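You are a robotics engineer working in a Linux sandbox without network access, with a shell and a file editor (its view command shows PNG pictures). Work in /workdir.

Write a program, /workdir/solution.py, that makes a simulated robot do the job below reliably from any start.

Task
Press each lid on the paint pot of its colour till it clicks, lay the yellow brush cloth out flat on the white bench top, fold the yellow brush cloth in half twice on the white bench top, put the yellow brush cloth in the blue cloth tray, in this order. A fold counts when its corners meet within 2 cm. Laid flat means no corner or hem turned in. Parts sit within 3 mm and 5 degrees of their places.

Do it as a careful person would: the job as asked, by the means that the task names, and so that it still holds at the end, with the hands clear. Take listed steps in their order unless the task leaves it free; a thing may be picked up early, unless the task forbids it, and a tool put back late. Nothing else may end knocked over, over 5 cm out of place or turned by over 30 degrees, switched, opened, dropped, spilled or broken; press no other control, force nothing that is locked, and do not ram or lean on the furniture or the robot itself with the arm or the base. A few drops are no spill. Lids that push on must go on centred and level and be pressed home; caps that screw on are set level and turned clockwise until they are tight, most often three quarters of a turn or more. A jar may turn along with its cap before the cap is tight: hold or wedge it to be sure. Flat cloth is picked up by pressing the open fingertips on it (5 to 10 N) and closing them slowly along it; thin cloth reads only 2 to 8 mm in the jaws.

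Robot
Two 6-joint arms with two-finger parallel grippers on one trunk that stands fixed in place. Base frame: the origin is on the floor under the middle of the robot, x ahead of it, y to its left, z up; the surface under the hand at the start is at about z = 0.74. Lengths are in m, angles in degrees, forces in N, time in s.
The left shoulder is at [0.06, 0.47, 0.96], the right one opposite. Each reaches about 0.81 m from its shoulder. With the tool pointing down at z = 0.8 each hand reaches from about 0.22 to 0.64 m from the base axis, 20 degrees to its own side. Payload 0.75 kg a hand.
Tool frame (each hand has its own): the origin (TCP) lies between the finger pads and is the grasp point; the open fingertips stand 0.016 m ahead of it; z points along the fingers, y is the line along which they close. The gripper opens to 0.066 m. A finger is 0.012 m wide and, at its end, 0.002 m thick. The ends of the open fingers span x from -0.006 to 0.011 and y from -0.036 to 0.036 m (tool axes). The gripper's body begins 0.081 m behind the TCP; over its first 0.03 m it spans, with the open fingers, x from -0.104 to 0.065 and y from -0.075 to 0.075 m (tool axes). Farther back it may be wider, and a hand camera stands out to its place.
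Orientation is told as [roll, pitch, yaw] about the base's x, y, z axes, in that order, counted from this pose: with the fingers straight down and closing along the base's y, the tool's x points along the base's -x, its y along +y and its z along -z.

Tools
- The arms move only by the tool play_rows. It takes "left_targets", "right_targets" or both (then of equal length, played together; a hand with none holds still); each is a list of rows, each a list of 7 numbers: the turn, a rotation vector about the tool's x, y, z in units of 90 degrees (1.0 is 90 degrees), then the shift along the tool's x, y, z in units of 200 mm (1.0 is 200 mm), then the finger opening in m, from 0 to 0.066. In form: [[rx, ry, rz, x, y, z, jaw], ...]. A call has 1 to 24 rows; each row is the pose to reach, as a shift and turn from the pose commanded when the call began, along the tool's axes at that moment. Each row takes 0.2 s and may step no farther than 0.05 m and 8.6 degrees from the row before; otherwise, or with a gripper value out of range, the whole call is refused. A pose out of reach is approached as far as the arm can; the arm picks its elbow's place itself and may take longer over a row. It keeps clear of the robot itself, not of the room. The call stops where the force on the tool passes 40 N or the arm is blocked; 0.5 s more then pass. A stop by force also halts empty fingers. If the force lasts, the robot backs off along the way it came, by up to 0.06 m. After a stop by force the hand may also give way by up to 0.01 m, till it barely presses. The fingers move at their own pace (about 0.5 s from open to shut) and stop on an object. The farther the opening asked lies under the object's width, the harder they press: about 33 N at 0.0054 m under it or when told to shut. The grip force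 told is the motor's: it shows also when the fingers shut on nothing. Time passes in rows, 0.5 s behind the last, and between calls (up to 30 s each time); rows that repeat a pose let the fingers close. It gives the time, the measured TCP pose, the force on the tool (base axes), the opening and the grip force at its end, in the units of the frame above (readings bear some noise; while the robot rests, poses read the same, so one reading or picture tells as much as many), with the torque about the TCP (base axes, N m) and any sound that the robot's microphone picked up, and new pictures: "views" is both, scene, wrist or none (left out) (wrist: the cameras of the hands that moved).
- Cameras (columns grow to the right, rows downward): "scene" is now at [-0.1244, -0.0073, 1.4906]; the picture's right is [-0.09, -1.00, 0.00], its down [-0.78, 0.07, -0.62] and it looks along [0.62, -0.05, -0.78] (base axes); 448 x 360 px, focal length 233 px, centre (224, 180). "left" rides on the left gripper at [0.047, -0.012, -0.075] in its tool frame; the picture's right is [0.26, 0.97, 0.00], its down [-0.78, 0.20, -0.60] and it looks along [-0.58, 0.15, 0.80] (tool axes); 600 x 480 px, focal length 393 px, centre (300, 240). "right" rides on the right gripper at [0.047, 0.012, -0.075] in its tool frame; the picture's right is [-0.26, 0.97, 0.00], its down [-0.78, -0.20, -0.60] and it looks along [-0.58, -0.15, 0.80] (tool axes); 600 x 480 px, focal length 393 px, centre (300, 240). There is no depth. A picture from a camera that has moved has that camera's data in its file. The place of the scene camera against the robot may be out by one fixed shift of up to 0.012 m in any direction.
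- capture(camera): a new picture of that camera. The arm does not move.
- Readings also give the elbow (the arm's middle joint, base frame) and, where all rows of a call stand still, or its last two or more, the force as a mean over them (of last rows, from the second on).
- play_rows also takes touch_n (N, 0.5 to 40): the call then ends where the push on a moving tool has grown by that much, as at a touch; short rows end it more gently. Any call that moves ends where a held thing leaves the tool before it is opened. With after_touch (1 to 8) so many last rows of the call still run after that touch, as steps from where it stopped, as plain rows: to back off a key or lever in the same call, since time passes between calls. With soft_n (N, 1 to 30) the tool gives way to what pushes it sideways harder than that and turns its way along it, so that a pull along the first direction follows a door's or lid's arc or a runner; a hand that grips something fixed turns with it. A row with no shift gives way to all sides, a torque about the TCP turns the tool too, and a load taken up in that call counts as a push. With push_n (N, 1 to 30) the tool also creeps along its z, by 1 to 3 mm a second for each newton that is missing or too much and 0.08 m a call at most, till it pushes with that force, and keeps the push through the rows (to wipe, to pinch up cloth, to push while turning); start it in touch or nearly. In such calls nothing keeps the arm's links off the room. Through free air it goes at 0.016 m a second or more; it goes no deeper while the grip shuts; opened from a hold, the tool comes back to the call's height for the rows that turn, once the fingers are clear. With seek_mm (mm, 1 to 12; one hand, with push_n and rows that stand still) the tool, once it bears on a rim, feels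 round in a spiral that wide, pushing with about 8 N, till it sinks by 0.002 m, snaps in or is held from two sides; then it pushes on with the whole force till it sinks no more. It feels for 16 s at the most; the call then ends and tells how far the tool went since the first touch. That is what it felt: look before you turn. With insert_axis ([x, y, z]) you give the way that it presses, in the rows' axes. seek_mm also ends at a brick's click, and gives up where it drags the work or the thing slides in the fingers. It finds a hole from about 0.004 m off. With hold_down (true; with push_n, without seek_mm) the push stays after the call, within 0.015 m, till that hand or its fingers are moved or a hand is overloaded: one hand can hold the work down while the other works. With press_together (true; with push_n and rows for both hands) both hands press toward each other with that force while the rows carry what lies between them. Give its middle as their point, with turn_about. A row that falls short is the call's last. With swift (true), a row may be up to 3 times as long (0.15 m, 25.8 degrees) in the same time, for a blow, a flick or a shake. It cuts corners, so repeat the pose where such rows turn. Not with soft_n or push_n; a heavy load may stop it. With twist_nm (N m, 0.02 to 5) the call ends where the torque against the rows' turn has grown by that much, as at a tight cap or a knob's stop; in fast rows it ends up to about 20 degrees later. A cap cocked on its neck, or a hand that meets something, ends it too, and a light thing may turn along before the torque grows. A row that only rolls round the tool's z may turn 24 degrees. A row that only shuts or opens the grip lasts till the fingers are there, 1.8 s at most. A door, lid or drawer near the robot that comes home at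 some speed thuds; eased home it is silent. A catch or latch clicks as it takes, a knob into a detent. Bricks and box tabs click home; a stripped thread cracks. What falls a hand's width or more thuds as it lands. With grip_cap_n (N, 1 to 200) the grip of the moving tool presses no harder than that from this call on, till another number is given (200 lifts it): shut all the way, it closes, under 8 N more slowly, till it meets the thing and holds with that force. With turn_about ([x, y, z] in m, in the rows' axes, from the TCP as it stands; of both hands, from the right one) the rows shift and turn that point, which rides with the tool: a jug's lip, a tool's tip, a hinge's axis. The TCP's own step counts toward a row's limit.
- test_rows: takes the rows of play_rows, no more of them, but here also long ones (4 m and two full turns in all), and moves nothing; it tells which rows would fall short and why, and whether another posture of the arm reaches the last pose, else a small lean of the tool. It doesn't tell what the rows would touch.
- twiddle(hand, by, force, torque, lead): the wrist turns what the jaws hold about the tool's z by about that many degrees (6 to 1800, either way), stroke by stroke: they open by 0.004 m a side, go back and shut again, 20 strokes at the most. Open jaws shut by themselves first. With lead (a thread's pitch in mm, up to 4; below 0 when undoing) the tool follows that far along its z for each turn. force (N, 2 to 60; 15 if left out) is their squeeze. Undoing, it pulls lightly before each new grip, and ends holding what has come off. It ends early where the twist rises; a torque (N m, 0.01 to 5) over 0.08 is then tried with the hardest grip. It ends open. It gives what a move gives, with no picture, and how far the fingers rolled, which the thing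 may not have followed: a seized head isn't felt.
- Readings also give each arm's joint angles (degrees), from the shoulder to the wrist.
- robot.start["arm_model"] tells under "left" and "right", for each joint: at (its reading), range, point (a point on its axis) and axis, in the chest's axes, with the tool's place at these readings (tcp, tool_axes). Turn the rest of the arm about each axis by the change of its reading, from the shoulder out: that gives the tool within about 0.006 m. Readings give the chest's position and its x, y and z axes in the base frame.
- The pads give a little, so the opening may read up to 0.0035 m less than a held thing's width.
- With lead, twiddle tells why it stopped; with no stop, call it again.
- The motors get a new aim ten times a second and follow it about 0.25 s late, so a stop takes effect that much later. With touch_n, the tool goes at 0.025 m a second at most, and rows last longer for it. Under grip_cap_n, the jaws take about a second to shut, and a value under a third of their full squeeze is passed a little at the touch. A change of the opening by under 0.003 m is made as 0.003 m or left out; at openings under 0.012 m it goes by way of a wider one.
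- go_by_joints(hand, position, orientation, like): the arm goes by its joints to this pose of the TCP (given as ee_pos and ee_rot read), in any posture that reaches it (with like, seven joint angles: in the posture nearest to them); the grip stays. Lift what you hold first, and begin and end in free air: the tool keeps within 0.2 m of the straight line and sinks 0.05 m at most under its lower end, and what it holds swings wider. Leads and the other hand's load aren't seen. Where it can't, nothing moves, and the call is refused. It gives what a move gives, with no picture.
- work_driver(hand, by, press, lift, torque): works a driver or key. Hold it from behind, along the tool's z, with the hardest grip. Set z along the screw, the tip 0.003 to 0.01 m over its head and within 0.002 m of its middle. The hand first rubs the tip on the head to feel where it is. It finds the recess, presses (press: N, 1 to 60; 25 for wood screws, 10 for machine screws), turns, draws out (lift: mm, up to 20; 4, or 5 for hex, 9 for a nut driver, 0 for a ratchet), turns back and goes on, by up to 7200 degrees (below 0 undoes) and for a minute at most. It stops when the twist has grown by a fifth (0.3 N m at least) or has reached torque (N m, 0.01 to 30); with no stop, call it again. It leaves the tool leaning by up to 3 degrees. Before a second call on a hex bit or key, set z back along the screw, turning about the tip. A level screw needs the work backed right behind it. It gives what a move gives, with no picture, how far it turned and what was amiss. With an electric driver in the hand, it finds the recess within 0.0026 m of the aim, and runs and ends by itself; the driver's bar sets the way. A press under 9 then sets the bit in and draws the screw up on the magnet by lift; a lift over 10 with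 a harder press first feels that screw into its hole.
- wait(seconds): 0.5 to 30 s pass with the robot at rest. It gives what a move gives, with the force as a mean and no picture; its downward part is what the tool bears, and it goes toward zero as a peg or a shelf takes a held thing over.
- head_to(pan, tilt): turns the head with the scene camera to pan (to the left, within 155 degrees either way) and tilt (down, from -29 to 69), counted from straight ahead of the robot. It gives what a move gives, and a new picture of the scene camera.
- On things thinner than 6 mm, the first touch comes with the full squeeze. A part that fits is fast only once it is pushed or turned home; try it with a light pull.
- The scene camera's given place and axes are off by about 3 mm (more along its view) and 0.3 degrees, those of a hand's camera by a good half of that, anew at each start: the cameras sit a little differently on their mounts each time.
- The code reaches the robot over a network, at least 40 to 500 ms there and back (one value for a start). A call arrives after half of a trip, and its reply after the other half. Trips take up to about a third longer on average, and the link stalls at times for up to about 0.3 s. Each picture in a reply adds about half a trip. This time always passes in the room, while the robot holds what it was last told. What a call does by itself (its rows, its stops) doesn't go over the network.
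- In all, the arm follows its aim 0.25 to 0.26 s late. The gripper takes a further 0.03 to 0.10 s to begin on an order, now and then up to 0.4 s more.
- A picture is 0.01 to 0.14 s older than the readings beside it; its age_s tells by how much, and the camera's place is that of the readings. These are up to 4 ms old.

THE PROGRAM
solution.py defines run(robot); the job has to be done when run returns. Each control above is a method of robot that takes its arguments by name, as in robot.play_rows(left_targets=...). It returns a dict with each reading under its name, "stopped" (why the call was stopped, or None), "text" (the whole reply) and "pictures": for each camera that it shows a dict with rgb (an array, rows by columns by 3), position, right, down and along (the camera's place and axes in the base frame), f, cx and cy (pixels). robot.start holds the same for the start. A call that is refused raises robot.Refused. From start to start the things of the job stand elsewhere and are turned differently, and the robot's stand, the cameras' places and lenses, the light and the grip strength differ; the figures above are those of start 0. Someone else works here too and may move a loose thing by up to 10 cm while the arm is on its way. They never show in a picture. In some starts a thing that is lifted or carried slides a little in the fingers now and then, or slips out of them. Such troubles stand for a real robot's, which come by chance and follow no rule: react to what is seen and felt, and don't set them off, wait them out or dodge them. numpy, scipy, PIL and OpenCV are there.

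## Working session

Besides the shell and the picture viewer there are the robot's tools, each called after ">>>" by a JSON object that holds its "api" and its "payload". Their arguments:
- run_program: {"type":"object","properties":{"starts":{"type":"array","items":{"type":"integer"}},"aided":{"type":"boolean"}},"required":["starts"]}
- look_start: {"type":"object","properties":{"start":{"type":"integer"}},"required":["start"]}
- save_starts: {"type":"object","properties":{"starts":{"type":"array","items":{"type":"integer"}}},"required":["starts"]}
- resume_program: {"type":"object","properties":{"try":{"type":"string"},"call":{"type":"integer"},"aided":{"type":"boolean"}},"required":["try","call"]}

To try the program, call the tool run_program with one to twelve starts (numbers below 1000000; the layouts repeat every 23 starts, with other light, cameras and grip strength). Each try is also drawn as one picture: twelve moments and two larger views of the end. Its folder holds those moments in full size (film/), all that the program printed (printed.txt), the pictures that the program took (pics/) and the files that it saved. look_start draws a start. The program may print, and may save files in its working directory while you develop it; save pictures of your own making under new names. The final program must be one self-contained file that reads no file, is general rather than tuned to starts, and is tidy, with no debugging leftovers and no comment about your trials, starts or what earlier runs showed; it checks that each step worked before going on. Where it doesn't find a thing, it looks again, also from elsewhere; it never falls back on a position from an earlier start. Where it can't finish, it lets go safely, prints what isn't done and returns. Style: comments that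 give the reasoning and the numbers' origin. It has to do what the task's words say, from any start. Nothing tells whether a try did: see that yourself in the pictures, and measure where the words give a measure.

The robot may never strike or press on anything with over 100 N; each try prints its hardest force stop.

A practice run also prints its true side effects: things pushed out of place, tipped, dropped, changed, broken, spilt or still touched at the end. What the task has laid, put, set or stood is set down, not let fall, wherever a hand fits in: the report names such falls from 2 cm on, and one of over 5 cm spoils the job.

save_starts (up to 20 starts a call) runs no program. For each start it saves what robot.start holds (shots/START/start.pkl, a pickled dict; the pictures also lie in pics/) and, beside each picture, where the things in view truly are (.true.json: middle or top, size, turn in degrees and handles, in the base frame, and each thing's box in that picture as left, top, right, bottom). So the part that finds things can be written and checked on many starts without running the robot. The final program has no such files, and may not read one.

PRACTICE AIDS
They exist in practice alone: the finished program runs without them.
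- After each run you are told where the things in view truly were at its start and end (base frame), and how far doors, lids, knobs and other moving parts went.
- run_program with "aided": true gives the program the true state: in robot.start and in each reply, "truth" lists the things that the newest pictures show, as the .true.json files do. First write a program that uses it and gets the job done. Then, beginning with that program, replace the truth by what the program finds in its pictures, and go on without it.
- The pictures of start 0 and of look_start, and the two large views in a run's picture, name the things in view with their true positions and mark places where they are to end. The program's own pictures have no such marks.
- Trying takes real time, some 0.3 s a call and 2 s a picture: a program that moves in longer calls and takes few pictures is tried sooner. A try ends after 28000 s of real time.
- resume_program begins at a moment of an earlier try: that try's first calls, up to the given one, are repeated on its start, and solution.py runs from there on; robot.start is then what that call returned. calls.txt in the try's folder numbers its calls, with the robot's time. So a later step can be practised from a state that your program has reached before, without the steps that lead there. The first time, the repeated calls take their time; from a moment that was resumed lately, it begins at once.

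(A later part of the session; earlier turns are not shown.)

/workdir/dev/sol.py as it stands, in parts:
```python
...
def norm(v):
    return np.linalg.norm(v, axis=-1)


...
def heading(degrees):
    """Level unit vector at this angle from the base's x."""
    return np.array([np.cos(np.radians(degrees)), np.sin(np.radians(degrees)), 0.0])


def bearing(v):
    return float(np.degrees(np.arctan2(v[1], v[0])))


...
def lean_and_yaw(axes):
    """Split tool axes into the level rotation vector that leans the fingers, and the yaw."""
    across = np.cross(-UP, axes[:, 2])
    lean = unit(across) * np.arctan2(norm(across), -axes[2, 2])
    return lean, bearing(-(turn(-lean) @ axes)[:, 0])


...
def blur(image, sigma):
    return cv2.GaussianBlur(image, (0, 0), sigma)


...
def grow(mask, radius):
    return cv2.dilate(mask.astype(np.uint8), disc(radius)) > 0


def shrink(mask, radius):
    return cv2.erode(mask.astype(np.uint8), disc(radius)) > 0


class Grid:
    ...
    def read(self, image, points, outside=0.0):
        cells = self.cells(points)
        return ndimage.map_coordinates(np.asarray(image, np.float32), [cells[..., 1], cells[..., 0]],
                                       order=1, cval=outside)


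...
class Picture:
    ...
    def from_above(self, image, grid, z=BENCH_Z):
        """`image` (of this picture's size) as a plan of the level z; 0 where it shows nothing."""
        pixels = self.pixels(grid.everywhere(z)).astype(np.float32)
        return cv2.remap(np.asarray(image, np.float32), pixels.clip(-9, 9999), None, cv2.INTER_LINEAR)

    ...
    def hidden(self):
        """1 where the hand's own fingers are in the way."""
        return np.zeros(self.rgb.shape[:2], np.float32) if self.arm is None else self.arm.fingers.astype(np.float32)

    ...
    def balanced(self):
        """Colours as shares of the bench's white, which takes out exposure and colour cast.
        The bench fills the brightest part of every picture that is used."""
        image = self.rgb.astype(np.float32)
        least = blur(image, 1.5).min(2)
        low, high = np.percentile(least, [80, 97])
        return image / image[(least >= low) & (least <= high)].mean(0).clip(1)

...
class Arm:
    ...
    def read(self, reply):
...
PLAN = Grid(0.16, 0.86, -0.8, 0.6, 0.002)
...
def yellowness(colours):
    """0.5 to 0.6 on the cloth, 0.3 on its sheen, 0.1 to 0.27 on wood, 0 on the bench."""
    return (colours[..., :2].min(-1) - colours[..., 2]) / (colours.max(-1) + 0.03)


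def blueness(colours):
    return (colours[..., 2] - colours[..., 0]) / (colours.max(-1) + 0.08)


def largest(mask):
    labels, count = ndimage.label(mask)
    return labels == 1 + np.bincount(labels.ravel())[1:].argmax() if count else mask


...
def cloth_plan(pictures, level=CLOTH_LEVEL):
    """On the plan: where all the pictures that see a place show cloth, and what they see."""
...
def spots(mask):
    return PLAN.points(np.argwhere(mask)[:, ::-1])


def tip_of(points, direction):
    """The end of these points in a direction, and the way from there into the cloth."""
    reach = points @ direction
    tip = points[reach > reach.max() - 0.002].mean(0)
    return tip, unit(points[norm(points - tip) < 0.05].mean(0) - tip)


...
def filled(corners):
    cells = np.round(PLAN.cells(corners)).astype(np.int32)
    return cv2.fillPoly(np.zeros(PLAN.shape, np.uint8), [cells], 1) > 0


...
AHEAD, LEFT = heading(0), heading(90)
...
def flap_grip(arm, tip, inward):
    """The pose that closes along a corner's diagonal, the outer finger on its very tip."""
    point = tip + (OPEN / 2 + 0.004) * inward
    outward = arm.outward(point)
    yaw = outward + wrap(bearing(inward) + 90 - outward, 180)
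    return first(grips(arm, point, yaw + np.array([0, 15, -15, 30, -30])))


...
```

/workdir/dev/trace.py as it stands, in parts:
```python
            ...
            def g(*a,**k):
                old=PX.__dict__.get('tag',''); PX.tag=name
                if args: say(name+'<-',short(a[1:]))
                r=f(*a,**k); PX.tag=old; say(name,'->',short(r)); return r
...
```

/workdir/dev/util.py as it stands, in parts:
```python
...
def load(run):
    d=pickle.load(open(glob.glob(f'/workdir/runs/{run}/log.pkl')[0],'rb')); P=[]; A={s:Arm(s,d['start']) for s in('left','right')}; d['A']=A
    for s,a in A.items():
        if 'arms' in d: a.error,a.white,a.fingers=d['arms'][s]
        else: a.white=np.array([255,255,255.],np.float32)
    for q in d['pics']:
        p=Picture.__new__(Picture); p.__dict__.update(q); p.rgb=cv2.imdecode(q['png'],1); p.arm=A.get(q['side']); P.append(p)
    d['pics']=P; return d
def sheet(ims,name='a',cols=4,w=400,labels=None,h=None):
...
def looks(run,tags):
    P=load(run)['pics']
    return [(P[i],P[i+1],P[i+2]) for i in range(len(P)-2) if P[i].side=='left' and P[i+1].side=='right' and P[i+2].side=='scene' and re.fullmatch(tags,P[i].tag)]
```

```bash
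cd /workdir; cat src/40_lids.py; python3 - <<'E'
import json,glob,numpy as np,sys
sys.path.insert(0,'dev')
from sol import *
np.set_printoptions(suppress=True,linewidth=200,precision=3)
def rect(t):
    c=np.array(t.get('centre',t.get('top'))); return np.array([c+i*heading(t['yaw'])*t['size'][0]/2+j*heading(t['yaw']+90)*t['size'][1]/2 for i in(1,-1) for j in(1,-1)])
for s in range(23):
    f=sorted(glob.glob(f'/workdir/shots/{s}/**/*scene*.true.json',recursive=True))[0]
    T=json.load(open(f)); T=T if isinstance(T,list) else T.get('things',T); T={t['name']:t for t in T}
    if s==0: print(T['cloth tray'],T.get('blue cloth tray'),T['paint pot strip'],list(T))
    b,st,tr=[rect(T[n]) for n in('paint pot board','paint pot strip','cloth tray')]; k=tr[:,1].argmax()
    print(s,'board %.3f strip %.3f tray %.3f at x %.2f'%(b[:,1].min(),st[:,1].min(),tr[k,1],tr[k,0]),'gap %.3f %.3f'%(b[:,1].min()-tr[k,1],min(b[:,1].min(),st[:,1].min())-tr[k,1]),'tray',T['cloth tray']['top'][:2],round(T['cloth tray']['yaw']),'strip tilt',T['paint pot strip'].get('tilt'))
E
```

```text
# ---------------------------------------------------------------- the lids

OVER_POTS = 0.825    # fingertips this high clear the pots and the crumpled cloth
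GRIP_DEPTH = 0.0075  # the fingertips reach this far down a lid's 11 mm side


def upright_to(axis):
    """The shortest rotation that takes the vertical to `axis`."""
    across = np.cross(UP, axis)
    return turn(unit(across) * np.arcsin(min(norm(across), 1.0)))


def look_aslant(rig, arm, target, yaws, height=OVER_POTS):
    """A picture of `target` from 40 degrees off the vertical, where a lean shows well;
    looking along the first of `yaws` that the arm can."""
    for yaw in yaws:
        position, axes = target + 0.07 * UP - 0.09 * heading(yaw), tool_axes(yaw)
        if arm.can(position, axes):
            rig.travel(arm, position, axes, height, OPEN)
            return [rig.look(arm)]
    return []


def measure_lid(rig, arm, colour, guess):
    """The lid near `guess`, from two sides; None if it isn't there."""
    out = arm.outward(guess.top)
    pictures = look_aslant(rig, arm, guess.top, out + np.array([10, 40, 70, 100]))
    pictures += look_aslant(rig, arm, guess.top, out - np.array([60, 40, 90, 20]))
    lid = find_round(guess, pictures) if pictures else guess
    return lid if pictures and lid.score > GOOD_FIT and lid.may_be(colour, pictures) else None


def placing_hold(arm, pot, others):
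    """The yaw for setting a lid on this pot, with the fingers clear of its neighbours, and how
    the hand has to lean from the lid's axis (about the closing line) to reach that far."""
    out = arm.outward(pot.top)
    for lean in range(0, 41, 5):
        for yaw in sorted(out + np.arange(-100, 101, 10), key=lambda yaw: -finger_room(pot, yaw, others, 0.06)):
            hold = turn(np.radians(lean) * heading(-90))
            axes = upright_to(pot.axis) @ turn(np.radians(yaw) * UP) @ hold @ FINGERS_DOWN
            # The pot is looked at from 10 cm back, with the lid in hand.
            if all(arm.can(pot.top + up * UP - back * heading(yaw), axes) for back, up in ((-0.008, 0), (0.1, 0.04))):
                return yaw, hold
    raise Setback("a pot is out of reach")


def finger_room(thing, yaw, others, enough):
    """How far the open fingers round `thing` stay from the middles of the others."""
    fingers = thing.top + np.outer([-0.045, -0.03, 0.03, 0.045], heading(yaw + 90))
    return min([enough] + [norm((fingers - other.top)[:, :2]).min() for other in others
                           if norm((other.top - thing.top)[:2]) > 0.02])


def pick_lid(rig, arm, lid, hold, near_yaw, others):
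    """Grip the lid, as square to its own axis as the arm can, and lift it a little.
    Returns the lid's axis in the tool's axes, or None if it isn't held."""
    choices = sorted(near_yaw + np.arange(-90, 91, 10),
                     key=lambda yaw: abs(yaw - near_yaw) * 1e-5 - finger_room(lid, yaw, others, 0.04))
    for share, yaw in itertools.product((1, 0.5, 0), choices):
        axis = unit(UP + share * (lid.axis - UP))
        axes = upright_to(axis) @ turn(np.radians(yaw) * UP) @ hold @ FINGERS_DOWN
        if arm.can(lid.top - GRIP_DEPTH * axis, axes):
            break
    else:
        raise Setback("a lid is out of reach")
    rig.travel(arm, lid.top + 0.03 * axis, axes, OVER_POTS, OPEN)
    # A last look from right above: it may have been moved meanwhile.
    picture = rig.look(arm)
    lid = fit_round(centre_round(lid, [picture], 0.004), [picture], [0.004, 0.004, 0.0005, 0.02, 0.02])
    if lid.score < GOOD_FIT:
        return None
    rig.go(arm, lid.top + 0.006 * axis, jaw=0.06, speed=0.08)
    rig.settle(arm)
    rig.go(arm, lid.top - GRIP_DEPTH * axis, speed=0.04)
    # Closing 10 mm under its width gives the full squeeze.
    rig.move({arm: [Way(jaw=0.048), Way(jaw=0.035)]}, speed=0.05)
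    if holds_lid(arm):
        rig.shift(arm, 0.015 * axis, speed=0.05)
    if not holds_lid(arm):
        return let_go(rig, arm)
    return unit(axes.T @ lid.axis * [1, 0, 1])   # the pads square it to the closing line


def holds_lid(arm):
    return arm.jaw < 0.04 and abs(arm.width - 2 * LID[0]) < 0.003


def let_go(rig, arm):
    rig.move({arm: [Way(jaw=0.05), Way(jaw=0.06), Way(arm.aimed[0] - 0.02 * arm.aimed[1][:, 2])]}, speed=0.05)


def lid_in_hand(picture, gripped):
    """The held lid's top and axis, in the tool's axes from the fingertips; None if it doesn't show."""
    axis = picture.tool @ gripped
    guess = Round(LID, picture.tip + GRIP_DEPTH * axis, axis)
    lid = fit_round(centre_round(guess, [picture], 0.005), [picture], [0.004, 0.004, 0.003, 0.1, 0.1])
    if lid.score < GOOD_FIT + 0.05:
        lid = max(lid, find_round(guess, [picture]), key=lambda fit: fit.score)
    return (picture.tool.T @ (lid.top - picture.tip), picture.tool.T @ lid.axis) if lid.score > GOOD_FIT - 0.1 else None


def set_lid(rig, arm, colour, pot, yaw, hold, gripped):
    """Carry the held lid to its pot and leave it there. Returns the pot as measured, or None
    if the lid was lost or the pot wasn't where it had been."""
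    axes = upright_to(pot.axis) @ turn(np.radians(yaw) * UP) @ hold @ FINGERS_DOWN
    pictures = []
    # From these places the camera sees the whole pot past the lid.
    for back, up in ((0.1, 0.04), (0.08, 0.022)):
        rig.travel(arm, pot.top + up * UP - back * heading(yaw), axes, pot.top[2] + 0.022, speed=0.1)
        if not holds_lid(arm):
            return None
        pictures.append(rig.look(arm))
    pot = find_round(pot, pictures)
    if pot.score < GOOD_FIT or not pot.may_be(colour, pictures):
        return None
    # Aim, then look at the lid again just over the rim: it may have slid in the fingers.
    for gap in (0.008, 0.002):
        held = lid_in_hand(pictures[-1], gripped)
        if held is None or not holds_lid(arm):
            return None
        top, axis = held
        across = np.cross(axes @ axis, pot.axis)
        axes = turn(unit(across) * np.arcsin(norm(across))) @ axes
        seat = pot.top - axes @ top
        rig.go(arm, seat + (LID_HEIGHT + gap) * pot.axis, axes, speed=0.08)
        if gap > 0.005:
            pictures.append(rig.look(arm))
    rig.settle(arm, within=0.0005)
    # Stop 2 mm short of where it rests, so that it can't snap unheard between two calls.
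    rig.go(arm, seat + (LID_SINK + 0.003) * pot.axis, speed=0.015)
    let_go(rig, arm)
    return pot


def press_lid(rig, arm, lid, yaw, force):
    """Press on the middle of the lid with the nearly shut fingertips, straight down, so that
    the strip doesn't slide. It is all one call, for only then is the snap reported."""
    rig.travel(arm, lid.top + 0.012 * UP, tool_axes(yaw), lid.top[2] + 0.02, 0.014, speed=0.1)
    rig.settle(arm)
    rig.go(arm, lid.top, speed=0.03)
    rig.move({arm: [Way(push=-force * UP), Way(), Way(), Way(push=-force / 2 * UP)]})
    rig.move({arm: [Way(push=0 * UP), Way(lid.top + 0.02 * UP)]}, speed=0.04)


def lid_on_pot(rig, arm, pot, yaw):
    """The lid that lies on this pot, or None."""
    pictures = look_aslant(rig, arm, pot.top, yaw + np.array([0, 20, -20, 40, -40]))
    lid = find_round(Round(LID, pot.top + (LID_SINK + 0.003) * pot.axis, pot.axis), pictures, 0.008)
    return lid if lid.score > GOOD_FIT else None


def close_pot(rig, arm, colour, lid, pot, others):
    """One attempt. Returns whether the lid is home, and else the lid if it is known where it lies."""
    yaw, hold = placing_hold(arm, pot, others)
    lid = measure_lid(rig, arm, colour, lid)
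    gripped = lid and pick_lid(rig, arm, lid, hold, yaw, others)
    if gripped is None:
        return False, None
    home = arm.aimed
    rig.heard = ""
    pot = set_lid(rig, arm, colour, pot, yaw, hold, gripped)
    if pot is None:
        if holds_lid(arm):   # put it back before looking round
            rig.travel(arm, *home, RIM_LEVEL + 0.022, speed=0.1)
            rig.shift(arm, 0.0145 * home[1][:, 2], speed=0.03)
        let_go(rig, arm)
        return False, None
    # Such lids take about 15 N; the soft arm loses some 5 N as the lid sinks.
    for force in (28, 34, None):
        if "snap" in rig.heard:
            return True, None
        lid = lid_on_pot(rig, arm, pot, yaw)
        if lid is None or norm(np.cross(lid.top - pot.top, pot.axis)) > 0.009:
            return False, lid
        if force:
            press_lid(rig, arm, lid, yaw, force)
    # No snap was heard. If it lies level and low after two such presses, it is home all the same.
    low = (lid.top - pot.top) @ pot.axis < LID_SINK + 0.0015
    return bool(low and lid.axis @ pot.axis > np.cos(np.radians(5))), lid


def close_pots(rig):
    arm = rig.left
    lids, pots = survey(rig, arm)
    for colour in COLOURS:
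        for attempt in range(6):
            if colour in lids and colour in pots:
                done, lid = close_pot(rig, arm, colour, lids[colour], pots[colour], [*lids.values(), *pots.values()])
                if done:
                    del lids[colour]
                    break
                if lid is not None:
                    lids[colour] = lid
                    continue
            lids, found = survey(rig, arm, (0.0, -0.06, 0.04)[attempt % 3])
            pots.update(found)
        else:
            raise Setback(f"the {colour} lid isn't on its pot")
    park(rig, arm)
{'name': 'cloth tray', 'top': [0.457, -0.447, 0.744], 'size': [0.224, 0.284], 'yaw': -116.0} None {'name': 'paint pot strip', 'centre': [0.441, 0.382, 0.765], 'size': [0.232, 0.05, 0.034], 'yaw': -73.0, 'tilt': 4, 'foot_top_z': [0.74, 0.791], 'box': [79, 175, 143, 207]} ['paint pot strip', 'blue pot lid', 'green pot lid', 'red pot lid', 'black pot lid', 'yellow brush cloth', 'white bench top', 'cloth tray', 'paint pot board']
0 board 0.101 strip 0.264 tray -0.284 at x 0.38 gap 0.385 0.385 tray [0.457, -0.447] -116 strip tilt 4
1 board 0.110 strip 0.128 tray -0.242 at x 0.35 gap 0.352 0.352 tray [0.461, -0.383] -103 strip tilt 0
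2 board 0.096 strip 0.227 tray -0.368 at x 0.53 gap 0.464 0.464 tray [0.418, -0.507] -78 strip tilt 0
3 board 0.073 strip -0.002 tray -0.242 at x 0.32 gap 0.315 0.240 tray [0.431, -0.383] -103 strip tilt 0
4 board 0.097 strip 0.192 tray -0.225 at x 0.59 gap 0.322 0.322 tray [0.448, -0.339] -89 strip tilt 0
5 board 0.099 strip 0.117 tray -0.324 at x 0.59 gap 0.423 0.423 tray [0.449, -0.436] -90 strip tilt 0
6 board 0.106 strip 0.125 tray -0.312 at x 0.53 gap 0.418 0.418 tray [0.447, -0.472] -66 strip tilt 0
7 board 0.108 strip 0.063 tray -0.353 at x 0.36 gap 0.461 0.415 tray [0.453, -0.508] -111 strip tilt 0
8 board 0.103 strip 0.165 tray -0.201 at x 0.54 gap 0.304 0.304 tray [0.435, -0.346] -75 strip tilt 0
9 board 0.130 strip 0.216 tray -0.290 at x 0.55 gap 0.420 0.420 tray [0.421, -0.414] -85 strip tilt 0
10 board 0.093 strip 0.016 tray -0.252 at x 0.29 gap 0.345 0.268 tray [0.432, -0.369] -92 strip tilt 0
11 board 0.096 strip 0.139 tray -0.306 at x 0.33 gap 0.402 0.402 tray [0.461, -0.425] -93 strip tilt 0
12 board 0.114 strip 0.220 tray -0.265 at x 0.57 gap 0.379 0.379 tray [0.441, -0.393] -83 strip tilt 0
13 board 0.078 strip 0.024 tray -0.304 at x 0.53 gap 0.383 0.328 tray [0.452, -0.467] -64 strip tilt 0
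14 board 0.116 strip 0.233 tray -0.301 at x 0.31 gap 0.417 0.417 tray [0.419, -0.444] -104 strip tilt 0
15 board 0.104 strip 0.214 tray -0.269 at x 0.31 gap 0.373 0.373 tray [0.428, -0.404] -100 strip tilt 17
16 board 0.105 strip 0.098 tray -0.362 at x 0.33 gap 0.467 0.460 tray [0.439, -0.505] -104 strip tilt 13
17 board 0.108 strip 0.064 tray -0.276 at x 0.55 gap 0.383 0.340 tray [0.418, -0.404] -83 strip tilt 0
18 board 0.098 strip 0.067 tray -0.332 at x 0.54 gap 0.429 0.398 tray [0.451, -0.487] -69 strip tilt 0
19 board 0.106 strip 0.053 tray -0.283 at x 0.57 gap 0.389 0.336 tray [0.448, -0.418] -80 strip tilt 0
20 board 0.170 strip 0.190 tray -0.178 at x 0.58 gap 0.348 0.348 tray [0.447, -0.302] -85 strip tilt 0
21 board 0.111 strip -0.000 tray -0.298 at x 0.55 gap 0.409 0.298 tray [0.454, -0.452] -70 strip tilt 0
22 board 0.110 strip 0.116 tray -0.320 at x 0.29 gap 0.430 0.430 tray [0.421, -0.439] -93 strip tilt 13
```

```bash
cd /workdir/dev; cat > v4.py <<'E'
from util import *
ims=[];lab=[]
for s in (21,3,10,13):
    for c in('scene','right'):
        f=sorted(glob.glob(f'/workdir/shots/{s}/**/*{c}*.png',recursive=True))[0]; im=cv2.imread(f)[...,::-1]
        ims.append(im[130:270,130:305] if c=='scene' else im); lab.append(f'{s} {c}')
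sheet(ims,'a',4,480,lab)
E
python3 v4.py
python3 - <<'E'
from util import *
import sol
# flap reach failures and true free length of the diagonal
for s in (0,2,14,15,16,22,5,9):
    d=load(f'025_start{s}'); A=d['A']; log=open(f'/workdir/runs/025_start{s}/log.txt').read()
    Ls=[(int(a),float(b)) for a,b in re.findall(r'\[(\d+) \d+/\d+\] hold_diagonal -> ([\d.]+)',log)]
    for p in d['pics']:
        if p.tag=='hold_short_side' and p.side=='scene':
            o=[c[2] for c in d['calls'][:p.n] if 'left_ee_pos' in c[2]][-1]
            for a in A.values(): a.read(o)
            own=np.array(p.truth['yellow brush cloth']['own_corners']); L=[l for n,l in Ls if n<p.n][-1]
            dep=[norm(own-a.position).min() for a in A.values()]
            tip,inw=tip_of(spots(largest(cloth_plan([p])[0])),-AHEAD); arm=max(A.values(),key=lambda a:norm(a.position-tip))
            try: g=flap_grip(arm,tip,inw); r='lean %.0f'%np.degrees(norm(lean_and_yaw(g[1])[0]))
            except Setback: r='FAIL'
            print(s,p.n,'len %.3f apart %.3f'%(L,norm(A['left'].position-A['right'].position)),'dep',np.round(dep,3),'w',[round(a.width*1000,1) for a in A.values()],'tip',tip[:2].round(3),'in %.0f'%bearing(inw),arm.side,r,own[own[:,2]<.765][:,:2].round(3).tolist())
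E
```

```text
0 52 len 0.454 apart 0.462 dep [0.029 0.037] w [1.6, 1.6] tip [0.398 0.009] in -11 right lean 10 [[0.406, -0.186], [0.395, 0.014]]
0 250 len 0.456 apart 0.239 dep [0.049 0.17 ] w [1.4, 65.9] tip [ 0.378 -0.032] in 29 left lean 10 [[0.371, 0.004], [0.374, -0.158]]
2 75 len 0.466 apart 0.435 dep [0.092 0.014] w [66.0, 1.2] tip [ 0.374 -0.161] in 7 left FAIL [[0.367, -0.161], [0.387, 0.034]]
2 205 len 0.439 apart 0.319 dep [0.094 0.042] w [66.0, 1.2] tip [ 0.37  -0.146] in 4 right lean 0 [[0.365, -0.148], [0.369, 0.004]]
14 190 len 0.453 apart 0.420 dep [0.04  0.091] w [1.1, 65.8] tip [0.376 0.022] in -7 right lean 10 [[0.402, -0.145], [0.363, 0.021]]
15 183 len 0.432 apart 0.404 dep [0.024 0.087] w [0.8, 65.5] tip [0.392 0.019] in -9 right lean 10 [[0.384, -0.148], [0.376, 0.023]]
16 111 len 0.437 apart 0.408 dep [0.037 0.091] w [1.5, 66.1] tip [0.388 0.009] in -6 right lean 10 [[0.404, -0.165], [0.375, 0.008]]
22 56 len 0.448 apart 0.402 dep [0.105 0.041] w [1.7, 1.7] tip [ 0.39  -0.146] in 2 left lean 45 [[0.38, -0.151], [0.403, 0.02]]
22 139 len 0.431 apart 0.403 dep [0.09  0.034] w [65.7, 1.7] tip [ 0.384 -0.143] in 4 left lean 45 [[0.379, -0.148], [0.412, 0.032]]
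22 240 len 0.441 apart 0.414 dep [0.071 0.035] w [66.0, 1.0] tip [ 0.396 -0.157] in 15 left FAIL [[0.41, -0.128], [0.399, 0.006]]
5 106 len 0.457 apart 0.412 dep [0.036 0.115] w [0.7, 1.1] tip [0.382 0.011] in -1 right lean 10 [[0.37, -0.185], [0.371, 0.012]]
9 171 len 0.453 apart 0.424 dep [0.09  0.028] w [65.8, 0.9] tip [ 0.396 -0.076] in -29 left lean 40 [[0.388, 0.046], [0.388, -0.144]]
9 359 len 0.433 apart 0.196 dep [0.026 0.041] w [65.5, 1.2] tip [ 0.396 -0.085] in -4 right lean 0 [[0.392, 0.037], [0.427, -0.106]]
```

View /workdir/dev/a.png

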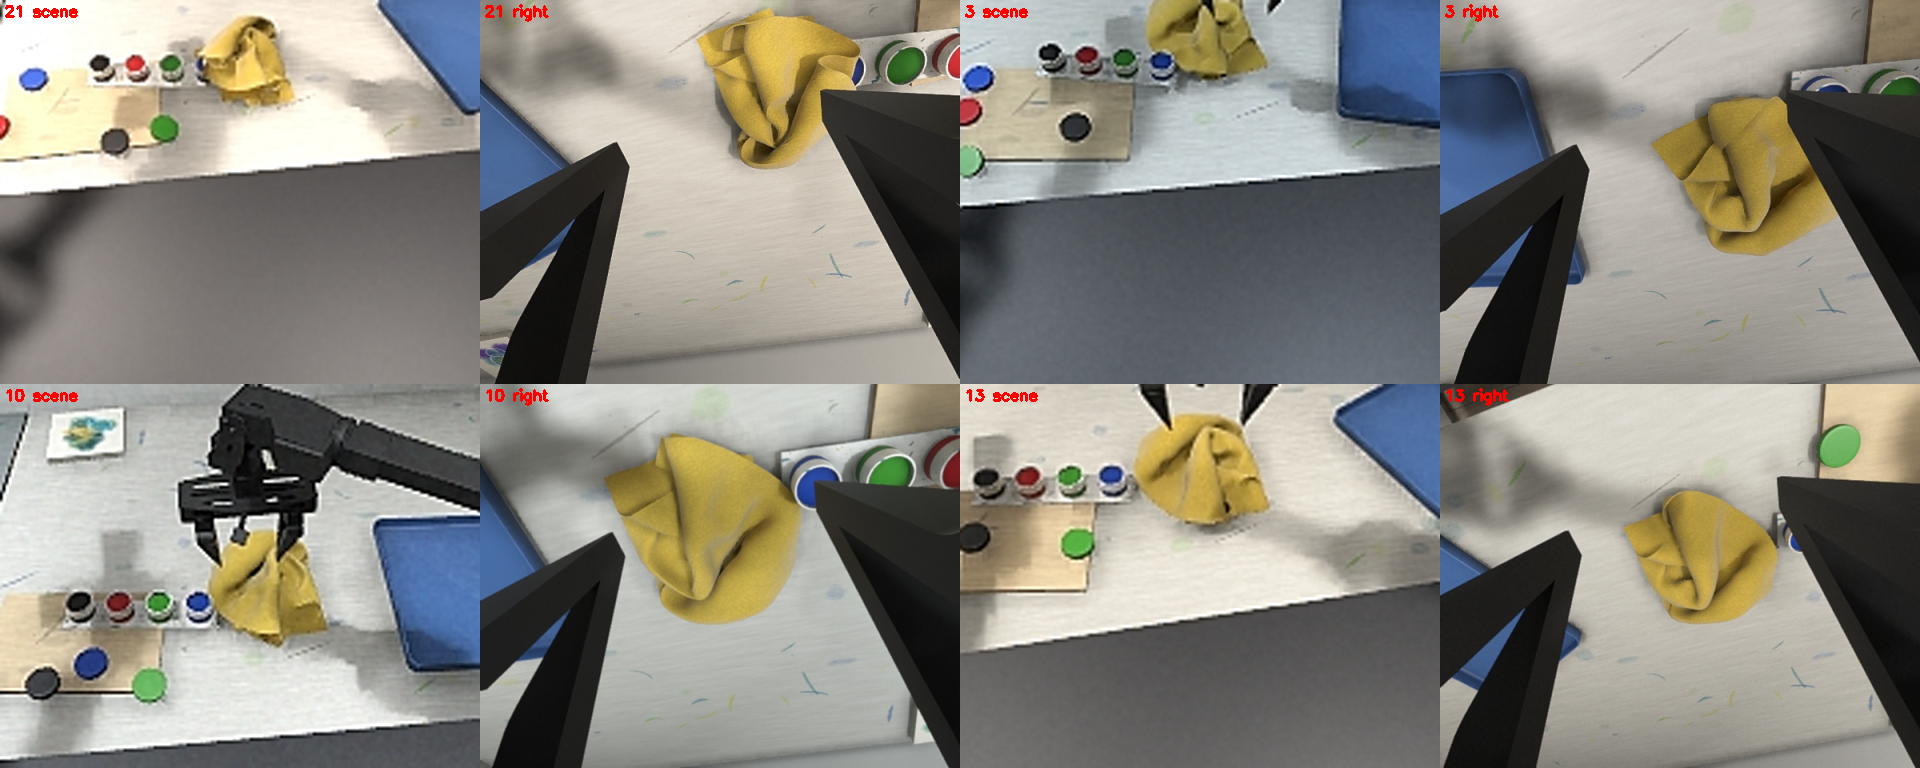

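```bash
cd /workdir/dev; cat > tm.py <<'E'
import sys,pickle
d=pickle.load(open(f'/workdir/runs/{sys.argv[1]}/log.pkl','rb')); t=0; out=[]
for k,(n,kw,o) in enumerate(d['calls']):
    if o.get('t') is None: continue
    if int(sys.argv[2])<=k+1<=int(sys.argv[3]):
        r=kw.get('left_targets') or kw.get('right_targets') or []
        out.append('%d:%s%s%s=%.1f'%(k+1,n[0],len(r) or '',' j%.0f>%.0f'%(r[0][6]*1000,r[-1][6]*1000) if r and (r[0][6]!=r[-1][6] or r[0][6]==0) else '',o['t']-t))
    t=o['t']
print(' | '.join(out))
E
python3 tm.py 025_start5 60 190
```

```text
61:g=3.6 | 62:p18=4.5 | 63:p4=1.7 | 64:p4=1.6 | 65:p4=1.6 | 66:p8=2.5 | 67:p13 j60>0=8.7 | 68:p7 j0>0=2.3 | 69:p11 j0>0=3.1 | 70:p10 j0>0=2.8 | 71:g=3.5 | 72:w=1.3 | 74:p12 j0>0=3.9 | 75:p9=2.6 | 77:p10=3.4 | 79:p12=3.7 | 80:p5 j0>0=1.9 | 81:p3 j0>0=1.8 | 82:p8 j0>0=2.5 | 83:g=3.1 | 84:p8 j0>0=2.5 | 85:p3=1.9 | 86:p14 j0>0=3.6 | 87:g=2.1 | 88:g=3.5 | 89:w=1.4 | 91:p17 j0>0=4.7 | 92:p9=2.7 | 94:p10=3.4 | 96:p10=3.3 | 97:p5 j0>0=1.9 | 98:p3 j0>0=2.0 | 99:p16 j0>0=4.3 | 100:g=2.7 | 101:g=2.3 | 102:p12 j0>0=3.2 | 103:p6 j0>0=2.1 | 104:p17 j0>0=4.3 | 106:p5 j0>0=2.5 | 107:p6=2.4 | 108:p3=1.5 | 109:p6 j0>0=2.0 | 110:p13=3.5 | 112:p12=3.8 | 113:p4=1.7 | 114:p4=1.8 | 115:p4=1.6 | 116:p8=2.6 | 117:p13 j60>0=5.1 | 118:p7 j0>0=2.3 | 119:p10 j0>0=3.1 | 120:p10 j0>0=2.9 | 121:p8 j0>0=2.7 | 123:p12 j0>0=4.0 | 124:w=1.9 | 125:p24 j0>0=5.8 | 126:p12 j0>0=3.5 | 127:p7 j0>0=2.3 | 128:p6=2.5 | 129:p5=1.9 | 130:p3=1.5 | 131:g=1.8 | 132:g=1.8 | 133:w=1.3 | 137:p23 j66>4=7.7 | 138:p4=1.6 | 139:p4=1.7 | 140:p4=1.6 | 141:p18=4.5 | 142:p19=4.9 | 143:p4=1.9 | 144:p4=1.8 | 145:p4=1.7 | 146:p24=5.8 | 147:p1=1.1 | 148:p7 j16>66=2.2 | 149:g=2.3 | 150:g=2.1 | 151:w=1.4 | 157:p16=7.1 | 158:p4=1.7 | 159:p4=1.6 | 160:p4=1.7 | 161:p9=2.7 |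 162:p13 j60>0=8.7 | 163:p9 j0>0=2.6 | 165:p24 j0>66=7.0 | 166:p2=1.2 | 169:p8=3.6 | 170:p4=1.7 | 171:p4=1.6 | 172:p4=1.7 | 173:p7=2.2 | 174:p13 j60>0=5.9 | 175:p7 j0>0=2.3 | 177:p24 j0>66=8.4 | 178:p2=1.3 | 181:p8=3.5 | 182:p4=1.7 | 183:p4=1.6 | 184:p4=1.8 | 185:p8=2.5 | 186:p24 j63>0=11.4 | 187:p8 j0>0=2.5 | 189:p24 j0>66=6.7 | 190:p2=1.2
```

```bash
cd /workdir; cp -r src dev/src_ctx7
cd dev; cat > v5.py <<'E'
from util import *
def rect(t):
    c=np.array(t.get('centre',t.get('top'))); return np.array([c+i*heading(t['yaw'])*t['size'][0]/2+j*heading(t['yaw']+90)*t['size'][1]/2 for i in(1,-1) for j in(1,-1)])
ims=[];lab=[]
for r in [f'025_start{s}' for s in (0,2,14,15,16,22,5,9)]+['021_start8']:
    L=looks(r,'.*')
    if not L: continue
    l=L[0]; T={**l[0].truth,**l[1].truth,**l[2].truth}
    y=[np.where(p.from_above(1-p.hidden(),PLAN,.749)>.99,p.from_above(yellowness(blur(p.balanced(),1.0)),PLAN,.749),np.nan) for p in l]
    b=[np.where(p.from_above(1-p.hidden(),PLAN,.764)>.99,p.from_above(blueness(blur(p.balanced(),1.0)),PLAN,.764),np.nan) for p in l]
    R=rect(T['paint pot board'])[[0,1,3,2]]; m=shrink(filled(R),4); ring=grow(filled(R),25)&~grow(filled(R),6)
    Q=rect(T['cloth tray'])[[0,1,3,2]]; mt=filled(Q); rt=grow(mt,25)&~grow(mt,10)
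    print(r,'board',[np.nanpercentile(k[m],[20,50,80]).round(2).tolist() for k in y],'bench',[np.nanpercentile(k[ring],[50,80]).round(2).tolist() for k in y])
    print('    tray',[np.nanpercentile(k[mt],[3,50]).round(2).tolist() for k in b[1:]],'bench',[np.nanpercentile(k[rt],[50,97]).round(2).tolist() for k in b[1:]])
    ims+= [l[0].rgb,l[1].rgb]; lab+=[r,r]
sheet(ims,'a',6,320,lab)
E
python3 v5.py 2>&1 | grep -v Warn
```

```text
025_start0 board [[0.01, 0.05, 0.08], [0.08, 0.13, 0.14], [0.08, 0.13, 0.14]] bench [[0.0, 0.02], [0.01, 0.02], [0.0, 0.02]]
    tray [[0.31, 0.4], [0.25, 0.5]] bench [[-0.0, 0.04], [-0.01, 0.01]]
025_start2 board [[0.03, 0.13, 0.14], [0.1, 0.13, 0.14], [0.08, 0.14, 0.15]] bench [[0.0, 0.01], [0.01, 0.01], [0.01, 0.02]]
    tray [[0.0, 0.37], [0.33, 0.48]] bench [[-0.02, 0.04], [-0.03, 0.03]]
025_start14 board [[-0.03, 0.12, 0.13], [0.01, 0.14, 0.14], [0.03, 0.11, 0.13]] bench [[0.01, 0.02], [0.02, 0.03], [-0.01, 0.01]]
    tray [[0.29, 0.37], [0.32, 0.51]] bench [[-0.01, 0.02], [0.01, 0.04]]
025_start15 board [[0.12, 0.13, 0.13], [0.13, 0.13, 0.14], [0.11, 0.14, 0.14]] bench [[0.0, 0.01], [0.0, 0.01], [0.01, 0.02]]
    tray [[0.31, 0.37], [0.4, 0.5]] bench [[-0.0, 0.02], [-0.01, 0.05]]
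025_start16 board [[0.11, 0.13, 0.13], [0.09, 0.12, 0.13], [0.1, 0.12, 0.13]] bench [[0.01, 0.01], [0.0, 0.01], [0.0, 0.01]]
    tray [[0.21, 0.39], [0.35, 0.5]] bench [[-0.02, 0.02], [-0.02, 0.01]]
025_start22 board [[0.11, 0.13, 0.13], [0.03, 0.13, 0.13], [0.04, 0.09, 0.12]] bench [[0.0, 0.01], [0.01, 0.01], [0.01, 0.02]]
    tray [[0.32, 0.38], [0.26, 0.49]] bench [[0.0, 0.02], [-0.0, 0.02]]
025_start5 board [[-0.01, 0.11, 0.13], [0.02, 0.14, 0.15], [0.02, 0.1, 0.14]] bench [[0.0, 0.01], [0.02, 0.03], [0.01, 0.02]]
    tray [[0.29, 0.35], [0.27, 0.5]] bench [[-0.03, 0.03], [-0.02, 0.01]]
025_start9 board [[-0.01, 0.13, 0.14], [0.13, 0.13, 0.14], [0.05, 0.12, 0.14]] bench [[0.01, 0.02], [0.01, 0.02], [0.0, 0.02]]
    tray [[0.31, 0.37], [0.38, 0.5]] bench [[-0.0, 0.01], [-0.01, 0.0]]
021_start8 board [[0.09, 0.15, 0.15], [0.0, 0.1, 0.13], [0.04, 0.12, 0.14]] bench [[0.0, 0.01], [-0.0, 0.01], [0.01, 0.02]]
    tray [[0.1, 0.35], [0.34, 0.48]] bench [[-0.01, 0.03], [-0.02, 0.01]]
```

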